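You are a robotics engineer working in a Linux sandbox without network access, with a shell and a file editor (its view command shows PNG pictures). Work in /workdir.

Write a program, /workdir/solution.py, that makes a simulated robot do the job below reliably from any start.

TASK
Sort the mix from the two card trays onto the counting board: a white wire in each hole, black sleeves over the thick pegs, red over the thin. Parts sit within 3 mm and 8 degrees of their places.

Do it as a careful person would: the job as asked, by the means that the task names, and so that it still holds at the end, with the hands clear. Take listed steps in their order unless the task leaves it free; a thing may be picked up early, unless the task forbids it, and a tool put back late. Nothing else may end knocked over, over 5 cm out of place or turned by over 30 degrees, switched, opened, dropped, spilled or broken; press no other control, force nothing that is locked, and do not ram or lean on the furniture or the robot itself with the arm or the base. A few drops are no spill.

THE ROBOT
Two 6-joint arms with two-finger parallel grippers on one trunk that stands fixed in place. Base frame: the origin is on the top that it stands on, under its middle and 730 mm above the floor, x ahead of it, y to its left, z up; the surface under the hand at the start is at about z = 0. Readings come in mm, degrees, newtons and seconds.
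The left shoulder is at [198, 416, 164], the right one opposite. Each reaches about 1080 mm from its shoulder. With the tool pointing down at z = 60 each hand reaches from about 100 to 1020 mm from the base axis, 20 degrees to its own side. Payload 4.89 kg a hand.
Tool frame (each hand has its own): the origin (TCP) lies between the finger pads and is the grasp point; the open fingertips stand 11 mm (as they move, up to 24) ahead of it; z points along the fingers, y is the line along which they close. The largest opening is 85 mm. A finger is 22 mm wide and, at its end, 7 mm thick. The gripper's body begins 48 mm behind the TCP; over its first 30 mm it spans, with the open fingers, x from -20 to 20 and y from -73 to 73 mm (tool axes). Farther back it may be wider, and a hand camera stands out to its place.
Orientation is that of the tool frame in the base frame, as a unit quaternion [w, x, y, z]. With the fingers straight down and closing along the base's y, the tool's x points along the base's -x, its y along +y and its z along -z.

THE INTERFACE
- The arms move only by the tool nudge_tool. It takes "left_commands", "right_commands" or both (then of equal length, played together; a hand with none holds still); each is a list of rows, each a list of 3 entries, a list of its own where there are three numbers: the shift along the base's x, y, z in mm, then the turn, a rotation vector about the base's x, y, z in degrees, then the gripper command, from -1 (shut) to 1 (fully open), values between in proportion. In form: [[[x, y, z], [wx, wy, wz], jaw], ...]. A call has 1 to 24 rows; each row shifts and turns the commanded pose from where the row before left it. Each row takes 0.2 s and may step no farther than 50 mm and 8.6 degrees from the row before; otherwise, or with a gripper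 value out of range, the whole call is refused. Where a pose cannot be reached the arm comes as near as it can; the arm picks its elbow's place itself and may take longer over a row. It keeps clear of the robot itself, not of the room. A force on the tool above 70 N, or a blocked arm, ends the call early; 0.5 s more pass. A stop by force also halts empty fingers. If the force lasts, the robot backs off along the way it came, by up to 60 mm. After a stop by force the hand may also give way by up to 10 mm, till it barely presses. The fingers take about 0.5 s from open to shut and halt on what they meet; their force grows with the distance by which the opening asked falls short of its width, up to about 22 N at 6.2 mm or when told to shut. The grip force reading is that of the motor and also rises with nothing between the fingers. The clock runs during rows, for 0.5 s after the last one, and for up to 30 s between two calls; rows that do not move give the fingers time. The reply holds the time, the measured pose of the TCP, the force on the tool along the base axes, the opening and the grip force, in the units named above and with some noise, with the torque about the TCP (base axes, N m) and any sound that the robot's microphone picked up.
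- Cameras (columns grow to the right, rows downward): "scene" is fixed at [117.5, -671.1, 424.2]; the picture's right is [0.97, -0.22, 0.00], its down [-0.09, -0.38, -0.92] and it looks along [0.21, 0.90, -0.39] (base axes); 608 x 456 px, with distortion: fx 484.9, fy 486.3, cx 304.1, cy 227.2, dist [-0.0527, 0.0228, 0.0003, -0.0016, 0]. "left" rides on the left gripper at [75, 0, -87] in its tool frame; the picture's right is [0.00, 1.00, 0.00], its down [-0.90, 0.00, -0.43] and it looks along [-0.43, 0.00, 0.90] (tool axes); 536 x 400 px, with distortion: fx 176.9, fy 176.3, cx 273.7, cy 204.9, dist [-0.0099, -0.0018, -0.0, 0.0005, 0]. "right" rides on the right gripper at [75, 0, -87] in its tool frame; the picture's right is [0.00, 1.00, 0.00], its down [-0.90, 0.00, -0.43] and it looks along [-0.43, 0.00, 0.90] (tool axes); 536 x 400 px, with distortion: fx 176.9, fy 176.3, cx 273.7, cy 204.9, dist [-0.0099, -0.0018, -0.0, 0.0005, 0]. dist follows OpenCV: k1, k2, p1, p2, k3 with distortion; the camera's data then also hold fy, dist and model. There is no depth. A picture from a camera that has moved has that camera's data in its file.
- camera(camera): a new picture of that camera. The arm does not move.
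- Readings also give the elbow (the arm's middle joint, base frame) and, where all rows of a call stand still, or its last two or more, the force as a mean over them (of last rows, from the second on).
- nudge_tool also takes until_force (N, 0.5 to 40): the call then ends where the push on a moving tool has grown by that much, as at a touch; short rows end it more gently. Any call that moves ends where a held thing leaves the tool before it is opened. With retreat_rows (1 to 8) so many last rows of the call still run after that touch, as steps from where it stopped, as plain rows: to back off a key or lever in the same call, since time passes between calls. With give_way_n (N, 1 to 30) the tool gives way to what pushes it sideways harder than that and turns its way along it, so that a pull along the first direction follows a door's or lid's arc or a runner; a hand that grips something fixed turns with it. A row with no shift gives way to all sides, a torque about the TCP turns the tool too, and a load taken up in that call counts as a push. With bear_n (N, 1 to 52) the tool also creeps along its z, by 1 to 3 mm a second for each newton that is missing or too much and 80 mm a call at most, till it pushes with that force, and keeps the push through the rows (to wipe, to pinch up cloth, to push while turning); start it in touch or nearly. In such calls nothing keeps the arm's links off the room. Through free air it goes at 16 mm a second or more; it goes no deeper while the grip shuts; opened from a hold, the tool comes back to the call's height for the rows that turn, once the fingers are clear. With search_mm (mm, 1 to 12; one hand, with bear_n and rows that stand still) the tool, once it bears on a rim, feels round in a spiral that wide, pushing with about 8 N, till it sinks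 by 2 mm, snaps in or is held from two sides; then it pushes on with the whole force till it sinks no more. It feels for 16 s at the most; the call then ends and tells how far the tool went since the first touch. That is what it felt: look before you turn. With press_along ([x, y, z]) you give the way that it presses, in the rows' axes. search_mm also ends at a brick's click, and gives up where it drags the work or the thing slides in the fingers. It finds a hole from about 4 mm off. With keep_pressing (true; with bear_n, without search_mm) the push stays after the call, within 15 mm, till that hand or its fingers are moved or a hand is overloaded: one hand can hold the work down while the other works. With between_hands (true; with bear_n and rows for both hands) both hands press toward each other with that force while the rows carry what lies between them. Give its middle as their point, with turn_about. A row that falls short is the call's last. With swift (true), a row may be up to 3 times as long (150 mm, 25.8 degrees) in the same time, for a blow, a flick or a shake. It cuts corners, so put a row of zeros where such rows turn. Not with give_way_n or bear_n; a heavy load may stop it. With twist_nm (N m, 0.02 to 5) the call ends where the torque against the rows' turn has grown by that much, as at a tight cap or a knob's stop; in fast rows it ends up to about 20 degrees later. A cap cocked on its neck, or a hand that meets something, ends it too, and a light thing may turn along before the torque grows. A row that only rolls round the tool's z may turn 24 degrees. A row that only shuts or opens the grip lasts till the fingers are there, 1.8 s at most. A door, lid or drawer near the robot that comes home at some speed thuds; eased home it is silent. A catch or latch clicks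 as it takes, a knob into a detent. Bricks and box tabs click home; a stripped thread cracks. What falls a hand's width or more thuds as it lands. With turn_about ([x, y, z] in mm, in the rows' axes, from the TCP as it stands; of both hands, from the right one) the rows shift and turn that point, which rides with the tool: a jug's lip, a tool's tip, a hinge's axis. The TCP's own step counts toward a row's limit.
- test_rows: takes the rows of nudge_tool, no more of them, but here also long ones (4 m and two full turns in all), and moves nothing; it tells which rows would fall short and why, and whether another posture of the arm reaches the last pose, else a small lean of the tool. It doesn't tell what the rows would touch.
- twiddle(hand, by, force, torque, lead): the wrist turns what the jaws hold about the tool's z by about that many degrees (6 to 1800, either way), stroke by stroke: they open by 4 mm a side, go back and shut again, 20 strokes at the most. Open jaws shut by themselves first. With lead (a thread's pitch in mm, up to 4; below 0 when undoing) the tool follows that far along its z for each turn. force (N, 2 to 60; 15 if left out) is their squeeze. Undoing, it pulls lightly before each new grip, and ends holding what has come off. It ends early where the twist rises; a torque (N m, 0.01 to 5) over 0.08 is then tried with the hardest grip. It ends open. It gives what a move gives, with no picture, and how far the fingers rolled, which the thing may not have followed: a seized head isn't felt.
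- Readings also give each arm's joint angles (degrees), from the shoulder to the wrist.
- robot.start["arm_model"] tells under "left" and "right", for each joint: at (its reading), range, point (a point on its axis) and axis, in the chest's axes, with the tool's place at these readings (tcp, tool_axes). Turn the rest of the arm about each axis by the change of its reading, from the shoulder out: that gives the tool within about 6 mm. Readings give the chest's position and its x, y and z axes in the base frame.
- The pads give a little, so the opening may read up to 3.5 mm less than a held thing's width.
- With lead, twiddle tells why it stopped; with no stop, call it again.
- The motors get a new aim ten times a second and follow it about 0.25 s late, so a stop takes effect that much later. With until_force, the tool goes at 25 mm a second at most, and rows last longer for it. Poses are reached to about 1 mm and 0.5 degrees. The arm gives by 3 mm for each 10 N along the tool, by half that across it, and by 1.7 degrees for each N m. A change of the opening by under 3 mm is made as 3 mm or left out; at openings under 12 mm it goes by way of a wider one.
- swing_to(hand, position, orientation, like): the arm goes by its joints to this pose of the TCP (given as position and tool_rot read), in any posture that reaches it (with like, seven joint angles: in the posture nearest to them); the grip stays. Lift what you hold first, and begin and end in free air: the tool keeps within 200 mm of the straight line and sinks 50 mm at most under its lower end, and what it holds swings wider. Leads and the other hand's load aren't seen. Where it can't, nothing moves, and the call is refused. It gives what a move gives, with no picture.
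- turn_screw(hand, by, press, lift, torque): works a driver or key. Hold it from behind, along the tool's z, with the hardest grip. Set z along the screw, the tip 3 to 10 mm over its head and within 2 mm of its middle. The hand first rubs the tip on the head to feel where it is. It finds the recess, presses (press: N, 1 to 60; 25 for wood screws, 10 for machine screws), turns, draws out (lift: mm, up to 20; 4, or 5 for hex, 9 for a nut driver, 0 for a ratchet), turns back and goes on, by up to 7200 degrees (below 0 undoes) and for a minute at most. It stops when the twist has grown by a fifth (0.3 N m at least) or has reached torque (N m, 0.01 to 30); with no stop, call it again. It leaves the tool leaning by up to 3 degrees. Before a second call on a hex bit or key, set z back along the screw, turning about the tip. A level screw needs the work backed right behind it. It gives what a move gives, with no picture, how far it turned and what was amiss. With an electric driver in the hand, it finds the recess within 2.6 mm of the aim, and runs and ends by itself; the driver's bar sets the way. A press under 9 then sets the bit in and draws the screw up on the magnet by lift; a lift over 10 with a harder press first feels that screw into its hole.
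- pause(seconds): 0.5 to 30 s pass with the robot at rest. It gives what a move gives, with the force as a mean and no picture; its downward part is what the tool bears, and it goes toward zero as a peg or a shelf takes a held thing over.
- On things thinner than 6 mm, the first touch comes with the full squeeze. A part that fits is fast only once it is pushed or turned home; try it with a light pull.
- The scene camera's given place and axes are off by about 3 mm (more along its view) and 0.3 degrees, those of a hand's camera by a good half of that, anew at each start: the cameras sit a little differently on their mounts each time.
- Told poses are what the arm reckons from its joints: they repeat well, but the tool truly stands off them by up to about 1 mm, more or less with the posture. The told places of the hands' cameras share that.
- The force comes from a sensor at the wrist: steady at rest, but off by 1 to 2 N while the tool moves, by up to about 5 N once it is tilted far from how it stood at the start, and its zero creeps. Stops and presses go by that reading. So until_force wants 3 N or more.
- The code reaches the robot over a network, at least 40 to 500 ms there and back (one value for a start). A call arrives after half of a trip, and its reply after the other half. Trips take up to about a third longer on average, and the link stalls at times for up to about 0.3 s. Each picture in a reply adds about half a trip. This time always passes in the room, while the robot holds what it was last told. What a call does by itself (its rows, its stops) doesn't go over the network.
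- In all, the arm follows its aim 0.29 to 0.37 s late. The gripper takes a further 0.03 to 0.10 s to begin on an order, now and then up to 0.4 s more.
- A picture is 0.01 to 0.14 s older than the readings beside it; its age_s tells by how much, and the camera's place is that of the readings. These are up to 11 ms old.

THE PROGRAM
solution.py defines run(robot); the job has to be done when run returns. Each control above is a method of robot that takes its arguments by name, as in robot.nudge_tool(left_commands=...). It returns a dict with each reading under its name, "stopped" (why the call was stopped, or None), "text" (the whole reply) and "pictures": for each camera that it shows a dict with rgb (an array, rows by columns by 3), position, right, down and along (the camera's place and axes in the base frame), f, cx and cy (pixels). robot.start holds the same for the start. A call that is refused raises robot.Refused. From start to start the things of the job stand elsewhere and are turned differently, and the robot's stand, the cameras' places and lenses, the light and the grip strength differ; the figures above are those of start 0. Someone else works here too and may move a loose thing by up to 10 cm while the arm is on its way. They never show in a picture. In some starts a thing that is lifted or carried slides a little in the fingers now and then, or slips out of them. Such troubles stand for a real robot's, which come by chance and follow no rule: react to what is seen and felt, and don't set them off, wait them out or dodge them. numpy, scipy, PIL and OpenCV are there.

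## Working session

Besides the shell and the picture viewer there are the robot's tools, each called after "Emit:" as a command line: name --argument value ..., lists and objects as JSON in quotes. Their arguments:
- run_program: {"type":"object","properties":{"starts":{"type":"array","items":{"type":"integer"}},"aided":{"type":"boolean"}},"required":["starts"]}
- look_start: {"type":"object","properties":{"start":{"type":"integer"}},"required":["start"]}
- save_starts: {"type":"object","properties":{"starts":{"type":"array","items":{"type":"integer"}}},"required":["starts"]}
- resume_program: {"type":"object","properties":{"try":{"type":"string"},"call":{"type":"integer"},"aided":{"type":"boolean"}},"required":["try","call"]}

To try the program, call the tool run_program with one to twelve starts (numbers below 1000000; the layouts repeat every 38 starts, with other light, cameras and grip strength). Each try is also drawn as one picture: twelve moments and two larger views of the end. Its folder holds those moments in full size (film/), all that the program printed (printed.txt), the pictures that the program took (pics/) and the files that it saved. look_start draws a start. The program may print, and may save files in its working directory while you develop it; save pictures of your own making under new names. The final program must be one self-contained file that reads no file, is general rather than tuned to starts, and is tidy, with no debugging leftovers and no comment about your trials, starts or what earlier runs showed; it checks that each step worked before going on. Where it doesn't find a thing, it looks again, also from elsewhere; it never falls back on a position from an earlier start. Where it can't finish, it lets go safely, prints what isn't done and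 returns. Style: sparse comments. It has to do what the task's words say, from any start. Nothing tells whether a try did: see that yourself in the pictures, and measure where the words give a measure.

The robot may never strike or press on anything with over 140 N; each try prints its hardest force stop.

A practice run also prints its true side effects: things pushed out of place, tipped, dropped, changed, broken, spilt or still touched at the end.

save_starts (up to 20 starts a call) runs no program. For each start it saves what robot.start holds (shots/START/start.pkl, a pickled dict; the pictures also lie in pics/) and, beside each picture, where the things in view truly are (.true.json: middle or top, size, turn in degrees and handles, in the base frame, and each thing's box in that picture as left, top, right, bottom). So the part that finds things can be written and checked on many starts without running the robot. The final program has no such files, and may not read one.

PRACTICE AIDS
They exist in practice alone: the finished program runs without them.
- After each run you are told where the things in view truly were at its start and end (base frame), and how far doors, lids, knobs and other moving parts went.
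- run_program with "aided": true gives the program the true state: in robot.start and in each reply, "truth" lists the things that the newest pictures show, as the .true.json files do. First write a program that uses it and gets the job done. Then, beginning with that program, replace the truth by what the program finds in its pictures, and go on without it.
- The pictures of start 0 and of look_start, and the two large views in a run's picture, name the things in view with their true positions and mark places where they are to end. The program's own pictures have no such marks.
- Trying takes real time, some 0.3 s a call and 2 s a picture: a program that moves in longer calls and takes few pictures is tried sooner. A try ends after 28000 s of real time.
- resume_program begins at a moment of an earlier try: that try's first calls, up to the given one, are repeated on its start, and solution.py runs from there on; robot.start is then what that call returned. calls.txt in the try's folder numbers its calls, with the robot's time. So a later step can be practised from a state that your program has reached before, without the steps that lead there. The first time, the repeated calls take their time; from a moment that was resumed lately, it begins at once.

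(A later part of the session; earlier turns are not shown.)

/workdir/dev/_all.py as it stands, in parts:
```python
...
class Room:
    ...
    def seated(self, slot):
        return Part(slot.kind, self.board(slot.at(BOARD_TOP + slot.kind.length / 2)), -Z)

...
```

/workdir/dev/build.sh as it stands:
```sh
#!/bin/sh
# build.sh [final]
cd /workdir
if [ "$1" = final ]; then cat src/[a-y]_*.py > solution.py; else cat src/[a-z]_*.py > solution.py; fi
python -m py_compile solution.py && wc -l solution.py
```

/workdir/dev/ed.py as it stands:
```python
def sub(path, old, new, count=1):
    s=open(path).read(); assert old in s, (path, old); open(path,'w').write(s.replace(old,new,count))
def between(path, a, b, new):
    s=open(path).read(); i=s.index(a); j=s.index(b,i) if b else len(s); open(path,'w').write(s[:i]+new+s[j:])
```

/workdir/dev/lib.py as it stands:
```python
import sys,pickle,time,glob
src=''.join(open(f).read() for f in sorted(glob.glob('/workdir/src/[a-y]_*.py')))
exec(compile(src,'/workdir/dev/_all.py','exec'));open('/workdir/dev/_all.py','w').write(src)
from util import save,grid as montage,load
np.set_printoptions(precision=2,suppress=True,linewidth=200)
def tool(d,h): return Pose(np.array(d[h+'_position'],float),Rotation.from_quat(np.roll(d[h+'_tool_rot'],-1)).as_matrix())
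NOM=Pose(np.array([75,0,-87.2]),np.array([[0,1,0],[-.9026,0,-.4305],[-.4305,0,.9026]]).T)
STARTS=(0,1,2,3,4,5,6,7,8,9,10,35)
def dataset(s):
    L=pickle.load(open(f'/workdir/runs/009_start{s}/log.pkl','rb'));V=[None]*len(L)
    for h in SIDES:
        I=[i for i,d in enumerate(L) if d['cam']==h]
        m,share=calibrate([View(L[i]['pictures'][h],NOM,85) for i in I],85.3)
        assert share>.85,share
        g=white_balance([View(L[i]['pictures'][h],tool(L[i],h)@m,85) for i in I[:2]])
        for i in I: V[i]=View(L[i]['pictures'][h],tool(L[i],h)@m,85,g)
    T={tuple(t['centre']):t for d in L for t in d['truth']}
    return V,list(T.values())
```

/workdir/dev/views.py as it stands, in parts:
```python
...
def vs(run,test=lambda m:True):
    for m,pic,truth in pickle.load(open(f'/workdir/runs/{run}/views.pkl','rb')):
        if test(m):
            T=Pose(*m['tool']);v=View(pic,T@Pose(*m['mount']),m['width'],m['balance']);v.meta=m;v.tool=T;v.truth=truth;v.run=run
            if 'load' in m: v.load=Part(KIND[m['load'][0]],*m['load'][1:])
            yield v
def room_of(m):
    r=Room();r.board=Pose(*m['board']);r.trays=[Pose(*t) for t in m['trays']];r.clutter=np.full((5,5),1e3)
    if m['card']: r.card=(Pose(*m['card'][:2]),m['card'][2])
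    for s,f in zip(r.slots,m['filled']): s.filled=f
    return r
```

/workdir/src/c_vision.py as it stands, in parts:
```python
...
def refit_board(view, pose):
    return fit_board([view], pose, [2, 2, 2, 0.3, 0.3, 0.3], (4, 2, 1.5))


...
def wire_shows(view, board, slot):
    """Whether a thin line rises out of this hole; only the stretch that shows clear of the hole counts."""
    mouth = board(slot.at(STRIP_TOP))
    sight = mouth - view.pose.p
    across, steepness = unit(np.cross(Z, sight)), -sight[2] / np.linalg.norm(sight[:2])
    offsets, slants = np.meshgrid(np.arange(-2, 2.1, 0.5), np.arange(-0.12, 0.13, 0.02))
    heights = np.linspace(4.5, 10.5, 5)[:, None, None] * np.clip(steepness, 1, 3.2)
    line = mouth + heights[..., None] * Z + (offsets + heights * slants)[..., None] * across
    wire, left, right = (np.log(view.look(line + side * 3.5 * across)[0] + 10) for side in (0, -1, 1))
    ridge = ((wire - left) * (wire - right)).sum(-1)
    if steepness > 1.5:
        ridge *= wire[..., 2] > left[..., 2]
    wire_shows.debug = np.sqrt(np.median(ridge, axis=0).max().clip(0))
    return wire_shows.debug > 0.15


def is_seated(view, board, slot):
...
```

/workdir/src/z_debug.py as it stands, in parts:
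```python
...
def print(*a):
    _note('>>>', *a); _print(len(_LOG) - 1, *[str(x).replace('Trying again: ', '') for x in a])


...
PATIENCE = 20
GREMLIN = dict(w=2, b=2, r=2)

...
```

```bash
cd /workdir/dev; cat > t20.py <<'E'
from views import *
import re
for r in sorted(glob.glob('/workdir/runs/02[045]_start*')):
    run=r.split('/')[-1]
    calls=[int(c) for c in re.findall(r'\[(\d+) \S+ INSPECT',open(r+'/notes.txt').read())]
    V=list(vs(run,lambda m:m['fn']=='look_down'));last=None
    for c in calls:
        W=[v for v in V if v.meta['call']<=c][-3:];sc=[]
        for v in W:
            room=room_of(v.meta);b=refit_board(v,room.board)[0];sc.append([(is_seated(v,b,s),wire_shows.debug)[1] for s in room.slots[:6]])
        t=''.join('01'[any(np.linalg.norm(room.seated(s).centre-u['centre'])<4 for v in W for u in v.truth or [])] for s in room.slots[:6])
        if t!=last: print(run,c,t,np.max(sc,0),np.median(sc,0))
        last=t
E
python t20.py
```

```text
020_start1 393 111111 [1.55 1.49 1.61 1.62 1.15 1.09] [1.46 1.3  1.6  1.24 0.98 0.97]
020_start19 358 111111 [1.47 1.5  1.5  1.68 1.41 1.1 ] [1.47 1.44 1.47 1.44 1.05 0.78]
020_start35 397 000000 [1.47 1.41 1.41 1.6  1.41 0.85] [1.44 1.21 1.24 1.21 0.61 0.47]
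020_start4 382 000000 [0.99 1.04 1.06 1.05 0.89 0.88] [0.89 0.87 1.05 0.86 0.67 0.57]
020_start5 385 000000 [1.22 1.14 1.31 1.26 0.92 0.78] [1.17 1.14 1.22 1.09 0.74 0.47]
020_start6 420 111111 [1.3  1.12 1.27 0.91 0.95 0.72] [1.15 0.97 1.05 0.88 0.15 0.39]
020_start7 416 000000 [1.3  1.3  1.56 1.48 1.11 1.17] [1.1  1.2  1.44 1.46 1.04 0.74]
020_start8 380 000000 [1.37 1.38 1.44 1.51 1.43 1.26] [1.25 1.31 1.3  1.43 1.17 0.8 ]
024_start10 400 111111 [1.09 1.13 1.3  1.26 1.14 0.65] [1.03 1.06 1.02 1.26 0.66 0.63]
024_start11 404 111111 [1.39 1.38 1.8  1.65 1.47 1.13] [1.36 1.31 1.55 1.59 1.07 1.02]
024_start12 396 111111 [1.41 1.38 1.48 1.44 1.12 0.96] [1.22 1.19 1.19 1.26 1.02 0.88]
024_start13 391 111111 [1.28 1.35 1.54 1.41 1.46 1.08] [1.2  1.2  1.39 1.28 0.95 0.88]
024_start14 403 000000 [1.04 0.97 1.06 1.08 0.94 0.87] [0.95 0.9  0.92 1.02 0.63 0.45]
024_start16 375 111111 [1.24 1.14 1.35 1.33 1.11 0.85] [1.16 1.14 1.1  1.13 0.87 0.58]
024_start17 408 000000 [1.41 1.34 1.52 1.39 1.39 0.83] [1.37 1.23 1.23 0.95 0.91 0.58]
024_start18 376 000000 [1.2  1.2  1.41 1.2  0.88 0.96] [1.18 1.16 1.31 1.15 0.72 0.47]
024_start20 397 111111 [1.28 1.19 1.6  1.45 1.13 1.08] [1.27 1.16 1.24 1.33 1.07 0.61]
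024_start21 404 111111 [1.02 1.07 1.18 1.25 0.86 0.96] [1.02 1.06 1.03 1.13 0.85 0.55]
024_start9 403 111111 [1.41 1.37 1.7  1.74 1.36 0.97] [1.25 1.37 1.66 1.31 0.77 0.63]
025_start15 60 000100 [0.   0.03 0.06 0.98 0.03 0.07] [0.   0.03 0.04 0.88 0.   0.03]
025_start15 143 110100 [0.84 0.88 0.06 0.91 0.   0.06] [0.8  0.78 0.02 0.84 0.   0.03]
025_start22 79 000010 [0.08 0.02 0.05 0.06 1.38 0.04] [0.   0.02 0.02 0.05 1.22 0.  ]
025_start22 320 000000 [0.01 0.06 0.03 0.05 1.33 0.02] [0.01 0.02 0.02 0.04 1.13 0.  ]
025_start23 43 000000 [0.   0.02 0.03 0.03 0.04 0.07] [0.   0.02 0.02 0.01 0.   0.02]
025_start23 170 110010 [0.86 0.84 0.02 0.   0.75 0.04] [0.86 0.82 0.01 0.   0.64 0.  ]
025_start23 902 110111 [0.87 0.89 0.04 0.96 0.84 0.76] [0.75 0.82 0.   0.9  0.55 0.44]
025_start24 274 111111 [1.1  1.07 1.13 1.18 1.05 0.89] [0.99 0.91 1.07 0.95 0.8  0.57]
025_start25 45 000000 [0.   0.02 0.04 0.04 0.02 0.03] [0.   0.02 0.03 0.02 0.   0.03]
025_start25 102 100000 [1.13 0.06 0.04 0.06 0.03 0.04] [1.08 0.05 0.04 0.03 0.02 0.  ]
025_start25 339 000000 [1.2  0.05 0.02 0.02 0.04 0.  ] [1.11 0.   0.02 0.   0.   0.  ]
025_start26 58 000000 [0.01 0.04 0.04 0.02 0.02 0.36] [0.   0.02 0.04 0.02 0.   0.  ]
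025_start26 112 100000 [0.92 0.03 0.04 0.03 0.04 0.36] [0.86 0.03 0.03 0.01 0.   0.  ]
```

```bash
cd /workdir; PYTHONPATH=dev python - <<'E'
from ed import *
sub('src/c_vision.py','return wire_shows.debug > 0.15','return wire_shows.debug > (0.45 if steepness > 1.5 else 0.15)')
sub('src/z_debug.py','GREMLIN = dict(w=2, b=2, r=2)','GREMLIN = None')
E
sh dev/build.sh
```

```text
1735 solution.py
```

Emit:
run_program --starts '[407,1016,5007,11430,38031,76032,190033,342034,760036,151,272,453]'

```text
start 407: the program ran to its end; ended at 740 s after 386 calls; force stops 0; side effects: none; picture: runs/026_start407/film.png
truly, at the start (base frame, mm): white wire offcut middle [379.0, 606.0, 13.0], turned 155.0 degrees; black rubber sleeve middle [437.0, 578.0, 10.0], turned 174.0 degrees; red plastic sleeve middle [410.0, 520.0, 8.0], turned 174.0 degrees; white wire offcut middle [347.0, 550.0, 13.0], turned -28.0 degrees; black rubber sleeve middle [377.0, 460.0, 10.0], turned 174.0 degrees; black rubber sleeve middle [305.0, 609.0, 10.0], turned 174.0 degrees; white wire offcut middle [320.0, 489.0, 13.0], turned 154.0 degrees; red plastic sleeve middle [269.0, 540.0, 8.0], turned 174.0 degrees; red plastic sleeve middle [327.0, -31.0, 8.0], turned 3.0 degrees; white wire offcut middle [389.0, -53.0, 13.0], turned 3.0 degrees; black rubber sleeve middle [447.0, -92.0, 10.0], turned 3.0 degrees; black rubber sleeve middle [307.0, -96.0, 10.0], turned 3.0 degrees; white wire offcut middle [373.0, -117.0, 13.0], turned 163.0 degrees; red plastic sleeve middle [426.0, -167.0, 8.0], turned 3.0 degrees; white wire offcut middle [353.0, -176.0, 13.0], turned -14.0 degrees; black rubber sleeve middle [290.0, -162.0, 10.0], turned 3.0 degrees
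truly, at the end (base frame, mm): 
85 the white wire doesn't show in its place.
386 All parts are in place.
386 real 544 cpu 74

start 1016: the program ran to its end; ended at 833 s after 386 calls; force stops 0; side effects: none; picture: runs/026_start1016/film.png
truly, at the start (base frame, mm): white wire offcut middle [288.0, 571.0, 13.0], turned -150.0 degrees; black rubber sleeve middle [344.0, 604.0, 10.0], turned -131.0 degrees; red plastic sleeve middle [377.0, 548.0, 8.0], turned -131.0 degrees; white wire offcut middle [316.0, 513.0, 13.0], turned 27.0 degrees; black rubber sleeve middle [407.0, 488.0, 10.0], turned -131.0 degrees; black rubber sleeve middle [243.0, 512.0, 10.0], turned -131.0 degrees; white wire offcut middle [351.0, 457.0, 13.0], turned -151.0 degrees; red plastic sleeve middle [280.0, 443.0, 8.0], turned -131.0 degrees; red plastic sleeve middle [275.0, -40.0, 8.0], turned 10.0 degrees; white wire offcut middle [340.0, -53.0, 13.0], turned 11.0 degrees; black rubber sleeve middle [402.0, -85.0, 10.0], turned 10.0 degrees; black rubber sleeve middle [264.0, -107.0, 10.0], turned 10.0 degrees; white wire offcut middle [332.0, -119.0, 13.0], turned 171.0 degrees; red plastic sleeve middle [392.0, -162.0, 8.0], turned 11.0 degrees; white wire offcut middle [320.0, -180.0, 13.0], turned -7.0 degrees; black rubber sleeve middle [255.0, -174.0, 10.0], turned 10.0 degrees
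truly, at the end (base frame, mm): 
202 no room to take the black sleeve.
386 All parts are in place.
386 real 619 cpu 87

start 5007: the program ran to its end; ended at 827 s after 392 calls; force stops 0; side effects: none; picture: runs/026_start5007/film.png
truly, at the start (base frame, mm): white wire offcut middle [384.0, 564.0, 13.0], turned -174.0 degrees; black rubber sleeve middle [449.0, 571.0, 10.0], turned -155.0 degrees; red plastic sleeve middle [455.0, 508.0, 8.0], turned -155.0 degrees; white wire offcut middle [386.0, 500.0, 13.0], turned 3.0 degrees; black rubber sleeve middle [458.0, 440.0, 10.0], turned -155.0 degrees; black rubber sleeve middle [319.0, 529.0, 10.0], turned -155.0 degrees; white wire offcut middle [395.0, 435.0, 13.0], turned -175.0 degrees; red plastic sleeve middle [324.0, 452.0, 8.0], turned -155.0 degrees; red plastic sleeve middle [191.0, -77.0, 8.0], turned 38.0 degrees; white wire offcut middle [255.0, -59.0, 13.0], turned 38.0 degrees; black rubber sleeve middle [325.0, -58.0, 10.0], turned 38.0 degrees; black rubber sleeve middle [213.0, -141.0, 10.0], turned 38.0 degrees; white wire offcut middle [279.0, -120.0, 13.0], turned -162.0 degrees; red plastic sleeve middle [351.0, -131.0, 8.0], turned 38.0 degrees; white wire offcut middle [296.0, -180.0, 13.0], turned 21.0 degrees; black rubber sleeve middle [236.0, -205.0, 10.0], turned 38.0 degrees
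truly, at the end (base frame, mm): white wire offcut middle [437.0, 221.0, 43.0], turned 21.0 degrees; black rubber sleeve middle [383.0, 263.0, 29.0], turned 28.0 degrees; red plastic sleeve middle [333.0, 262.0, 26.0], turned -91.0 degrees; white wire offcut middle [437.0, 306.0, 43.0], turned -85.0 degrees; black rubber sleeve middle [383.0, 221.0, 29.0], turned 49.0 degrees; black rubber sleeve middle [383.0, 305.0, 29.0], turned -67.0 degrees; white wire offcut middle [437.0, 263.0, 43.0], turned -91.0 degrees; red plastic sleeve middle [333.0, 221.0, 26.0], turned 27.0 degrees; red plastic sleeve middle [333.0, 179.0, 26.0], turned 69.0 degrees; black rubber sleeve middle [383.0, 179.0, 29.0], turned 74.0 degrees; black rubber sleeve middle [383.0, 137.0, 29.0], turned 72.0 degrees; white wire offcut middle [437.0, 94.0, 43.0], turned 129.0 degrees; red plastic sleeve middle [333.0, 136.0, 26.0], turned 85.0 degrees; white wire offcut middle [437.0, 137.0, 43.0], turned -2.0 degrees; black rubber sleeve middle [383.0, 95.0, 29.0], turned 76.0 degrees; card tray middle [390.0, 499.0, 10.0], turned -86.0 degrees
392 All parts are in place.
392 real 592 cpu 74

start 11430: the program ran to its end; ended at 946 s after 445 calls; force stops 0; side effects: none; picture: runs/026_start11430/film.png
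truly, at the start (base frame, mm): white wire offcut middle [295.0, 614.0, 13.0], turned -149.0 degrees; black rubber sleeve middle [351.0, 648.0, 10.0], turned -130.0 degrees; red plastic sleeve middle [384.0, 593.0, 8.0], turned -130.0 degrees; white wire offcut middle [324.0, 557.0, 13.0], turned 28.0 degrees; black rubber sleeve middle [415.0, 532.0, 10.0], turned -130.0 degrees; black rubber sleeve middle [251.0, 556.0, 10.0], turned -130.0 degrees; white wire offcut middle [359.0, 501.0, 13.0], turned -150.0 degrees; red plastic sleeve middle [288.0, 487.0, 8.0], turned -130.0 degrees; red plastic sleeve middle [312.0, -77.0, 8.0], turned 25.0 degrees; white wire offcut middle [378.0, -74.0, 13.0], turned 26.0 degrees; black rubber sleeve middle [446.0, -88.0, 10.0], turned 25.0 degrees; black rubber sleeve middle [319.0, -145.0, 10.0], turned 25.0 degrees; white wire offcut middle [388.0, -139.0, 13.0], turned -174.0 degrees; red plastic sleeve middle [456.0, -165.0, 8.0], turned 26.0 degrees; white wire offcut middle [392.0, -201.0, 13.0], turned 8.0 degrees; black rubber sleeve middle [328.0, -212.0, 10.0], turned 25.0 degrees
truly, at the end (base frame, mm): 
164 the white wire doesn't show in its place.
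194 the white wire doesn't show in its place.
445 All parts are in place.
445 real 677 cpu 91

start 38031: the program ran to its end; ended at 768 s after 389 calls; force stops 0; side effects: none; picture: runs/026_start38031/film.png
truly, at the start (base frame, mm): white wire offcut middle [439.0, 614.0, 13.0], turned -177.0 degrees; black rubber sleeve middle [504.0, 618.0, 10.0], turned -158.0 degrees; red plastic sleeve middle [508.0, 554.0, 8.0], turned -158.0 degrees; white wire offcut middle [438.0, 550.0, 13.0], turned 0.0 degrees; black rubber sleeve middle [507.0, 486.0, 10.0], turned -158.0 degrees; black rubber sleeve middle [373.0, 583.0, 10.0], turned -158.0 degrees; white wire offcut middle [443.0, 485.0, 13.0], turned -178.0 degrees; red plastic sleeve middle [374.0, 505.0, 8.0], turned -158.0 degrees; red plastic sleeve middle [296.0, -32.0, 8.0], turned 24.0 degrees; white wire offcut middle [362.0, -30.0, 13.0], turned 25.0 degrees; black rubber sleeve middle [429.0, -45.0, 10.0], turned 24.0 degrees; black rubber sleeve middle [301.0, -100.0, 10.0], turned 24.0 degrees; white wire offcut middle [370.0, -95.0, 13.0], turned -176.0 degrees; red plastic sleeve middle [438.0, -123.0, 8.0], turned 24.0 degrees; white wire offcut middle [373.0, -157.0, 13.0], turned 7.0 degrees; black rubber sleeve middle [308.0, -167.0, 10.0], turned 24.0 degrees
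truly, at the end (base frame, mm): 
389 All parts are in place.
389 real 571 cpu 75

start 76032: the program ran to its end; ended at 827 s after 392 calls; force stops 0; side effects: none; picture: runs/026_start76032/film.png
truly, at the start (base frame, mm): white wire offcut middle [391.0, 604.0, 13.0], turned 162.0 degrees; black rubber sleeve middle [453.0, 584.0, 10.0], turned -179.0 degrees; red plastic sleeve middle [433.0, 523.0, 8.0], turned -179.0 degrees; white wire offcut middle [366.0, 545.0, 13.0], turned -21.0 degrees; black rubber sleeve middle [408.0, 460.0, 10.0], turned -179.0 degrees; black rubber sleeve middle [318.0, 598.0, 10.0], turned -179.0 degrees; white wire offcut middle [348.0, 481.0, 13.0], turned 161.0 degrees; red plastic sleeve middle [290.0, 525.0, 8.0], turned -179.0 degrees; red plastic sleeve middle [211.0, -13.0, 8.0], turned 7.0 degrees; white wire offcut middle [275.0, -31.0, 13.0], turned 7.0 degrees; black rubber sleeve middle [335.0, -66.0, 10.0], turned 7.0 degrees; black rubber sleeve middle [196.0, -79.0, 10.0], turned 7.0 degrees; white wire offcut middle [263.0, -96.0, 13.0], turned 167.0 degrees; red plastic sleeve middle [319.0, -143.0, 8.0], turned 7.0 degrees; white wire offcut middle [247.0, -156.0, 13.0], turned -11.0 degrees; black rubber sleeve middle [183.0, -146.0, 10.0], turned 7.0 degrees
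truly, at the end (base frame, mm): white wire offcut middle [437.0, 305.0, 43.0], turned -85.0 degrees; black rubber sleeve middle [383.0, 221.0, 29.0], turned 27.0 degrees; red plastic sleeve middle [333.0, 263.0, 26.0], turned -89.0 degrees; white wire offcut middle [437.0, 221.0, 43.0], turned 20.0 degrees; black rubber sleeve middle [383.0, 263.0, 29.0], turned -74.0 degrees; black rubber sleeve middle [383.0, 305.0, 29.0], turned -73.0 degrees; white wire offcut middle [437.0, 263.0, 43.0], turned -95.0 degrees; red plastic sleeve middle [333.0, 221.0, 26.0], turned 44.0 degrees; red plastic sleeve middle [333.0, 137.0, 26.0], turned 85.0 degrees; white wire offcut middle [436.0, 95.0, 43.0], turned 68.0 degrees; black rubber sleeve middle [383.0, 179.0, 29.0], turned 73.0 degrees; black rubber sleeve middle [383.0, 137.0, 29.0], turned 73.0 degrees; white wire offcut middle [436.0, 136.0, 43.0], turned 1.0 degrees; red plastic sleeve middle [333.0, 179.0, 26.0], turned 90.0 degrees; white wire offcut middle [437.0, 180.0, 43.0], turned 6.0 degrees; black rubber sleeve middle [383.0, 95.0, 29.0], turned 71.0 degrees
392 All parts are in place.
392 real 593 cpu 71

start 190033: the program ran to its end; ended at 793 s after 389 calls; force stops 0; side effects: none; picture: runs/026_start190033/film.png
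truly, at the start (base frame, mm): white wire offcut middle [389.0, 597.0, 13.0], turned -170.0 degrees; black rubber sleeve middle [453.0, 608.0, 10.0], turned -151.0 degrees; red plastic sleeve middle [464.0, 544.0, 8.0], turned -151.0 degrees; white wire offcut middle [395.0, 533.0, 13.0], turned 7.0 degrees; black rubber sleeve middle [471.0, 477.0, 10.0], turned -151.0 degrees; black rubber sleeve middle [326.0, 557.0, 10.0], turned -151.0 degrees; white wire offcut middle [408.0, 468.0, 13.0], turned -171.0 degrees; red plastic sleeve middle [336.0, 480.0, 8.0], turned -151.0 degrees; red plastic sleeve middle [289.0, -34.0, 8.0], turned -1.0 degrees; white wire offcut middle [350.0, -60.0, 13.0], turned 0.0 degrees; black rubber sleeve middle [405.0, -103.0, 10.0], turned -1.0 degrees; black rubber sleeve middle [265.0, -98.0, 10.0], turned -1.0 degrees; white wire offcut middle [330.0, -123.0, 13.0], turned 159.0 degrees; red plastic sleeve middle [380.0, -177.0, 8.0], turned -1.0 degrees; white wire offcut middle [306.0, -180.0, 13.0], turned -18.0 degrees; black rubber sleeve middle [243.0, -162.0, 10.0], turned -1.0 degrees
truly, at the end (base frame, mm): white wire offcut middle [437.0, 221.0, 43.0], turned 20.0 degrees; black rubber sleeve middle [383.0, 263.0, 29.0], turned -97.0 degrees; red plastic sleeve middle [333.0, 263.0, 26.0], turned -90.0 degrees; white wire offcut middle [437.0, 263.0, 43.0], turned -95.0 degrees; black rubber sleeve middle [383.0, 221.0, 29.0], turned 47.0 degrees; black rubber sleeve middle [383.0, 305.0, 29.0], turned -95.0 degrees; white wire offcut middle [437.0, 305.0, 43.0], turned -82.0 degrees; red plastic sleeve middle [333.0, 221.0, 26.0], turned -93.0 degrees; red plastic sleeve middle [333.0, 179.0, 26.0], turned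 83.0 degrees; white wire offcut middle [436.0, 137.0, 43.0], turned 69.0 degrees; black rubber sleeve middle [383.0, 137.0, 29.0], turned 72.0 degrees; black rubber sleeve middle [383.0, 179.0, 29.0], turned 74.0 degrees; white wire offcut middle [437.0, 179.0, 43.0], turned 6.0 degrees; red plastic sleeve middle [333.0, 137.0, 26.0], turned 77.0 degrees; white wire offcut middle [437.0, 95.0, 43.0], turned 69.0 degrees; black rubber sleeve middle [383.0, 95.0, 29.0], turned 73.0 degrees
131 the white wire doesn't show in its place.
389 All parts are in place.
389 real 600 cpu 80

start 342034: the program ran to its end; ended at 945 s after 466 calls; force stops 0; side effects: none; picture: runs/026_start342034/film.png
truly, at the start (base frame, mm): white wire offcut middle [316.0, 629.0, 13.0], turned 179.0 degrees; black rubber sleeve middle [381.0, 628.0, 10.0], turned -162.0 degrees; red plastic sleeve middle [380.0, 564.0, 8.0], turned -162.0 degrees; white wire offcut middle [310.0, 565.0, 13.0], turned -3.0 degrees; black rubber sleeve middle [375.0, 496.0, 10.0], turned -162.0 degrees; black rubber sleeve middle [248.0, 601.0, 10.0], turned -162.0 degrees; white wire offcut middle [311.0, 499.0, 13.0], turned 179.0 degrees; red plastic sleeve middle [243.0, 523.0, 8.0], turned -162.0 degrees; red plastic sleeve middle [348.0, -75.0, 8.0], turned 27.0 degrees; white wire offcut middle [414.0, -70.0, 13.0], turned 27.0 degrees; black rubber sleeve middle [482.0, -83.0, 10.0], turned 27.0 degrees; black rubber sleeve middle [356.0, -142.0, 10.0], turned 27.0 degrees; white wire offcut middle [425.0, -135.0, 13.0], turned -173.0 degrees; red plastic sleeve middle [494.0, -160.0, 8.0], turned 27.0 degrees; white wire offcut middle [430.0, -197.0, 13.0],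 turned 9.0 degrees; black rubber sleeve middle [366.0, -210.0, 10.0], turned 27.0 degrees
truly, at the end (base frame, mm): 
238 the fingers missed the black sleeve.
255 the fingers missed the black sleeve.
320 the fingers missed the black sleeve.
338 the fingers missed the black sleeve.
466 All parts are in place.
466 real 689 cpu 97

start 760036: the program ran to its end; ended at 770 s after 391 calls; force stops 0; side effects: none; picture: runs/026_start760036/film.png
truly, at the start (base frame, mm): white wire offcut middle [472.0, 564.0, 13.0], turned 163.0 degrees; black rubber sleeve middle [534.0, 545.0, 10.0], turned -178.0 degrees; red plastic sleeve middle [515.0, 484.0, 8.0], turned -178.0 degrees; white wire offcut middle [448.0, 505.0, 13.0], turned -20.0 degrees; black rubber sleeve middle [491.0, 420.0, 10.0], turned -178.0 degrees; black rubber sleeve middle [398.0, 558.0, 10.0], turned -178.0 degrees; white wire offcut middle [430.0, 441.0, 13.0], turned 162.0 degrees; red plastic sleeve middle [372.0, 484.0, 8.0], turned -178.0 degrees; red plastic sleeve middle [339.0, -80.0, 8.0], turned 18.0 degrees; white wire offcut middle [405.0, -85.0, 13.0], turned 19.0 degrees; black rubber sleeve middle [471.0, -107.0, 10.0], turned 18.0 degrees; black rubber sleeve middle [337.0, -148.0, 10.0], turned 18.0 degrees; white wire offcut middle [406.0, -151.0, 13.0], turned 178.0 degrees; red plastic sleeve middle [471.0, -185.0, 8.0], turned 18.0 degrees; white wire offcut middle [403.0, -213.0, 13.0], turned 1.0 degrees; black rubber sleeve middle [338.0, -216.0, 10.0], turned 18.0 degrees
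truly, at the end (base frame, mm): 
88 the white wire doesn't show in its place.
391 All parts are in place.
391 real 553 cpu 79

start 151: the program ran to its end; ended at 789 s after 386 calls; force stops 0; side effects: none; picture: runs/026_start151/film.png
truly, at the start (base frame, mm): white wire offcut middle [357.0, 585.0, 13.0], turned 169.0 degrees; black rubber sleeve middle [421.0, 573.0, 10.0], turned -172.0 degrees; red plastic sleeve middle [408.0, 510.0, 8.0], turned -172.0 degrees; white wire offcut middle [340.0, 524.0, 13.0], turned -14.0 degrees; black rubber sleeve middle [391.0, 444.0, 10.0], turned -172.0 degrees; black rubber sleeve middle [285.0, 571.0, 10.0], turned -172.0 degrees; white wire offcut middle [329.0, 458.0, 13.0], turned 168.0 degrees; red plastic sleeve middle [267.0, 495.0, 8.0], turned -172.0 degrees; red plastic sleeve middle [282.0, -93.0, 8.0], turned 23.0 degrees; white wire offcut middle [348.0, -93.0, 13.0], turned 23.0 degrees; black rubber sleeve middle [416.0, -111.0, 10.0], turned 23.0 degrees; black rubber sleeve middle [286.0, -161.0, 10.0], turned 23.0 degrees; white wire offcut middle [355.0, -159.0, 13.0], turned -177.0 degrees; red plastic sleeve middle [422.0, -188.0, 8.0], turned 23.0 degrees; white wire offcut middle [356.0, -221.0, 13.0], turned 5.0 degrees; black rubber sleeve middle [291.0, -229.0, 10.0], turned 23.0 degrees
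truly, at the end (base frame, mm): 
386 All parts are in place.
386 real 570 cpu 73

start 272: the program ran to its end; ended at 1070 s after 442 calls; force stops 0; side effects: none; picture: runs/026_start272/film.png
truly, at the start (base frame, mm): white wire offcut middle [520.0, 488.0, 13.0], turned 126.0 degrees; black rubber sleeve middle [559.0, 436.0, 10.0], turned 145.0 degrees; red plastic sleeve middle [507.0, 398.0, 8.0], turned 145.0 degrees; white wire offcut middle [466.0, 455.0, 13.0], turned -56.0 degrees; black rubber sleeve middle [450.0, 361.0, 10.0], turned 145.0 degrees; black rubber sleeve middle [457.0, 527.0, 10.0], turned 145.0 degrees; white wire offcut middle [414.0, 414.0, 13.0], turned 126.0 degrees; red plastic sleeve middle [392.0, 483.0, 8.0], turned 145.0 degrees; red plastic sleeve middle [154.0, -60.0, 8.0], turned -12.0 degrees; white wire offcut middle [209.0, -97.0, 13.0], turned -11.0 degrees; black rubber sleeve middle [254.0, -150.0, 10.0], turned -12.0 degrees; black rubber sleeve middle [118.0, -118.0, 10.0], turned -12.0 degrees; red plastic sleeve middle [216.0, -217.0, 8.0], turned -11.0 degrees; white wire offcut middle [143.0, -207.0, 13.0], turned -29.0 degrees; black rubber sleeve middle [85.0, -178.0, 10.0], turned -12.0 degrees; leaflet middle [594.0, 28.0, 133.0], turned -134.0 degrees
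truly, at the end (base frame, mm): 
130 the white wire doesn't show in its place.
257 the black sleeve isn't where it was.
328 no room to take the red sleeve.
442 All parts are in place.
442 real 789 cpu 122

start 453: the program ran to its end; ended at 7059 s after 1701 calls; force stops 0; side effects: none; picture: runs/026_start453/film.png
truly, at the start (base frame, mm): white wire offcut middle [551.0, 493.0, 13.0], turned 118.0 degrees; black rubber sleeve middle [581.0, 435.0, 10.0], turned 137.0 degrees; red plastic sleeve middle [525.0, 405.0, 8.0], turned 137.0 degrees; white wire offcut middle [492.0, 467.0, 13.0], turned -65.0 degrees; black rubber sleeve middle [463.0, 377.0, 10.0], turned 137.0 degrees; black rubber sleeve middle [494.0, 540.0, 10.0], turned 137.0 degrees; white wire offcut middle [435.0, 435.0, 13.0], turned 117.0 degrees; red plastic sleeve middle [424.0, 506.0, 8.0], turned 137.0 degrees; red plastic sleeve middle [188.0, -38.0, 8.0], turned -28.0 degrees; white wire offcut middle [230.0, -89.0, 13.0], turned -28.0 degrees; black rubber sleeve middle [259.0, -152.0, 10.0], turned -28.0 degrees; black rubber sleeve middle [138.0, -83.0, 10.0], turned -28.0 degrees; white wire offcut middle [183.0, -135.0, 13.0], turned 132.0 degrees; red plastic sleeve middle [202.0, -206.0, 8.0], turned -28.0 degrees; white wire offcut middle [135.0, -175.0, 13.0], turned -46.0 degrees; black rubber sleeve middle [88.0, -130.0, 10.0], turned -28.0 degrees
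truly, at the end (base frame, mm): white wire offcut middle [551.0, 493.0, 13.0], turned 118.0 degrees; black rubber sleeve middle [581.0, 435.0, 10.0], turned 137.0 degrees; red plastic sleeve middle [525.0, 405.0, 8.0], turned 137.0 degrees; white wire offcut middle [492.0, 467.0, 13.0], turned -65.0 degrees; black rubber sleeve middle [463.0, 377.0, 10.0], turned 137.0 degrees; black rubber sleeve middle [494.0, 540.0, 10.0], turned 137.0 degrees; white wire offcut middle [435.0, 435.0, 13.0], turned 117.0 degrees; red plastic sleeve middle [424.0, 506.0, 8.0], turned 137.0 degrees; red plastic sleeve middle [261.0, 144.0, 26.0], turned 88.0 degrees; white wire offcut middle [335.0, 71.0, 43.0], turned 74.0 degrees; black rubber sleeve middle [268.0, 79.0, 29.0], turned -86.0 degrees; black rubber sleeve middle [386.0, 198.0, 29.0], turned 68.0 degrees; white wire offcut middle [365.0, 101.0, 43.0], turned 75.0 degrees; red plastic sleeve middle [291.0, 174.0, 26.0], turned -157.0 degrees; white wire offcut middle [305.0, 41.0, 43.0], turned -135.0 degrees; black rubber sleeve middle [327.0, 139.0, 29.0], turned -151.0 degrees
49 the white wire doesn't show in its place.
81 the white wire doesn't show in its place.
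297 no room to take the black sleeve.
302 no room to take the black sleeve.
350 the fingers met something.
1701 Not done: 3 x white wire, 3 x black sleeve, 2 x red sleeve not in place.
1701 real 4503 cpu 2042
```

```bash
cd /workdir; ls runs | tail -20; head -c 6000 runs/026_start453/notes.txt; echo; cat runs/026_start453/printed.txt | head -50
```

```text
024_start21
024_start9
025_start15
025_start22
025_start23
025_start24
025_start25
025_start26
026_start1016
026_start11430
026_start151
026_start190033
026_start272
026_start342034
026_start38031
026_start407
026_start453
026_start5007
026_start760036
026_start76032
[20 32s] SURVEY [335.44 159.75   0.  ] -45.0 share=0.79 (array([492.58, 108.16,   0.  ]), -45, np.float64(215.0)) [array([ 74.64,   0.56, -86.55]), array([ 76.14,   1.04, -86.38])]
[23 36s] SCAN [ 185. -132.   -0.] [3, 3, 2] 
[26 45s] SCAN [164. 766.   0.] [3, 3, 2] 
[36 74s] PICK r white [ 184. -135.   13.] az 136 lean 34 hold 23 w 2.4/28.1 explained=0.85 error=0.0 along 0.0 side 0.0
[41 94s]     load 
[46 105s]     ins 0  depth 12.7/13.0 end [-0.16 -0.01]
[49 110s]   PLACE azimuth=120 miss=[ -0.16  -0.01 -12.71] y -21.0 board [-0.19 -0.2   0.38] seat 0.11999999731779099 
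[49 110s] >>> Trying again: the white wire doesn't show in its place.
[53 124s] SCAN [286. 124.   0.] [3, 3, 2] []
[55 130s] SCAN [371. 209.   0.] [3, 3, 2] []
[57 134s] SCAN [307. 188.   0.] [3, 3, 2] []
[57 134s] INSPECT 0010000000000000
[60 145s] SCAN [ 184. -135.   13.] [2, 3, 2] []
[68 163s] PICK r white [231. -88.  13.] az -63 lean 34 hold 26 w 2.4/28.6 explained=0.93 error=0.0 along 0.0 side 0.0
[71 171s]     load 
[78 185s]     ins 0  depth 10.7/10.9 end [-0.04 -0.2 ]
[81 190s]   PLACE azimuth=120 miss=[ -0.04  -0.2  -10.71] y -63.0 board [ 0.23 -0.26  1.02] seat 0.14000000059604645 
[81 190s] >>> Trying again: the white wire doesn't show in its place.
[85 205s] SCAN [286. 124.   0.] [2, 3, 2] []
[87 210s] SCAN [371. 209.   0.] [2, 3, 2] []
[89 215s] SCAN [307. 188.   0.] [2, 3, 2] []
[89 215s] INSPECT 0110000000000000
[93 231s] SCAN [231. -88.  13.] [1, 3, 2] []
[102 257s] PICK r white [ 136. -175.   13.] az 152 lean 34 hold 23 w 2.4/28.4 explained=0.77 error=0.0 along 0.0 side 0.0
[106 270s]     load 
[112 283s]     ins 0  depth 13.0/13.0 end [0.59 0.18]
[115 287s]   PLACE azimuth=-90 miss=[  0.59   0.18 -13.04] y -105.0 board [ 0.03 -1.11 -0.43] seat 1.3700000047683716 
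[120 308s] SCAN [ 184. -133.    0.] [0, 3, 2] []
[123 318s] SCAN [164. 766.   0.] [0, 3, 2] []
[126 328s] SCAN [335. 160.   0.] [0, 3, 2] []
[129 340s] SCAN [ 200. -100.    0.] [0, 3, 2] []
[133 356s] SCAN [350. 200.   0.] [0, 3, 2] []
[136 369s] SCAN [200. 800.   0.] [0, 3, 2] []
[139 381s] SCAN [350.  50.   0.] [0, 3, 2] []
[142 395s] SCAN [ 200. -250.    0.] [0, 3, 2] []
[145 404s] SCAN [ 50. 800.   0.] [0, 3, 2] []
[148 412s] SCAN [200. 650.   0.] [0, 3, 2] []
[151 420s] SCAN [  50. -100.    0.] [0, 3, 2] []
[154 430s] SCAN [200. 200.   0.] [0, 3, 2] []
[157 440s] SCAN [ 50. 650.   0.] [0, 3, 2] []
[160 452s] SCAN [ 350. -100.    0.] [0, 3, 2] []
[163 468s] SCAN [500. 200.   0.] [0, 3, 2] []
[166 481s] SCAN [200.  50.   0.] [0, 3, 2] []
[169 493s] SCAN [  50. -250.    0.] [0, 3, 2] []
[170 499s] SCAN [200. 950.   0.] [0, 3, 2] []
[172 502s] SCAN [350. 800.   0.] [0, 3, 2] []
[175 512s] scan report failed TypeError("can't multiply sequence by non-int of type 'numpy.bool'")
[179 529s] SCAN [500.  50.   0.] [1, 4, 2] []
[180 538s] SCAN [ 350. -250.    0.] [1, 4, 2] []
[180 538s] SCAN [ 50. 950.   0.] [1, 4, 2] []
[182 543s] scan report failed TypeError("can't multiply sequence by non-int of type 'numpy.bool'")
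[185 554s] SCAN [50. 50.  0.] [1, 5, 3] []
[188 564s] SCAN [200. 350.   0.] [1, 5, 3] []
[191 573s] scan report failed TypeError("can't multiply sequence by non-int of type 'numpy.bool'")
[194 586s] SCAN [ 184. -133.    0.] [3, 6, 4] []
[197 598s] SCAN [164. 766.   0.] [3, 6, 4] []
[200 611s] SCAN [335. 160.   0.] [3, 6, 4] []
[203 624s] SCAN [125. 725.   0.] [3, 6, 4] []
[206 636s] SCAN [275. 125.   0.] [3, 6, 4] []
[209 649s] SCAN [ 125. -175.    0.] [3, 6, 4] []
[212 663s] SCAN [425. 125.   0.] [3, 6, 4] []
[216 682s] SCAN [ 275. -175.    0.] [3, 6, 4] []
[219 696s] SCAN [125. 875.   0.] [3, 6, 4] []
[222 707s] SCAN [275. 725.   0.] [3, 6, 4] []
[225 718s] SCAN [125. -25.   0.] [3, 6, 4] []
[228 732s] SCAN [275. 275.   0.] [3, 6, 4] []
[231 746s] SCAN [275. -25.   0.] [3, 6, 4] []
[235 763s] SCAN [425. 275.   0.] [3, 6, 4] []
[239 784s] SCAN [275. 875.   0.] [3, 6, 4] []
[243 801s] SCAN [-25. 725.   0.] [3, 6, 4] []
[244 806s] SCAN [125. 575.   0.] [3, 6, 4] []
[244 806s] SCAN [ 125. -325.    0.] [3, 6, 4] []
[247 820s] SCAN [425. -25.   0.] [3, 6, 4] []
[252 844s] SCAN [ 275. -325.    0.] [3, 6, 4] []
[255 858s] SCAN [125. 125.   0.] [3, 6, 4] []
[258 870s] SCAN [ -25. -175.    0.] [3, 6, 4] []
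[262 888s] SCAN [-25. 875.   0.] [3, 6, 4] []
[266 905s] SCAN [275. 575.   0.] [3, 6, 4] []
[267 910s] SCAN [-25. -25.   0.] [3, 6, 4] []
[269 918s] SCAN [125. 275.   0.] [3, 6, 4] []
[272 931s] SCAN [575. 125.   0.] [3, 6, 4] []
[273 939s] SCAN [ 425. -175.    0.] [3, 6, 4] []
[283 968s] PICK r black [  90. -131.   10.] az -164 lean 34 hold 9 w 10.9/2.2 explained=0.69 error=-0.04 along 0.0 side 0.0
[286 977s]     load gauge [ 1.34  0.5  -0.05 -0.15] lean 35
[290 986s]     ins 0  depth 9.6/9.0 end [ 0.47 -0.25]
[291 986s]     load gauge [1.47 0.67 0.15 0.05] lean 35
[294 991s]   PLACE azimuth=-100 miss=[ 0.48 -0.25 -9.95] y -21.0 board [-0.37 -0.05  0.12] seat [0.6  0.86 1.15] 
[297 1004s] PICK r black [ 259. -154.   10.] az -6 lean 34 hold 9 w 19.6/0.1 explained=0.74 along 0.0 side 0.0
[297 1004s] >>> Trying again: no room to take the black sleeve.
[299 1008s] SCAN [ 259. -154.   10.] [3, 5, 4] []
[302 1041s] PICK r black [ 262. -153.   10.] az -6 lean 39 hold 9 w 19.6/0.0 explained=0.75 along 0.0 side 0.0
[302 1041s] >>> Trying again: no room to take the black sleeve.
[304 1046s] SCAN [ 262. -153.   10.] [3, 5, 4] []
[315 1099s] PICK r black [ 262. -155.   10.] az -172 lean 0 hold 3.5 w 10.0/2.7 explained=0.61 error=0.08 along 0.0 side 0.0
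[320 1111s]   LAY [ 104. -132.   29.]
[322 1116s] scan report failed TypeError("can't multiply sequence by non-int of type 'numpy.bool'")
[331 1139s] PICK r black [ 106. -131.   10.] az 148 lean 34 hold 9 w 10.4/1.3 explained=0.83 error=-0.04 along 0.0 side 0.0
[334 1147s]     load gauge [ 1.27  0.59 -0.25 -0.3 ] lean 34
[338 1156s]     ins 0  depth 9.3/9.0 end [-0.12  0.11]
[339 1156s]     load gauge [ 1.17  0.51 -0.   -0.05] lean 35
[342 1161s]   PLACE azimuth=-60 miss=[-0.15 -0.01 -9.27] y -105.0 boar
49 the white wire doesn't show in its place.
81 the white wire doesn't show in its place.
297 no room to take the black sleeve.
302 no room to take the black sleeve.
350 the fingers met something.
1701 Not done: 3 x white wire, 3 x black sleeve, 2 x red sleeve not in place.
1701 real 4503 cpu 2042
```

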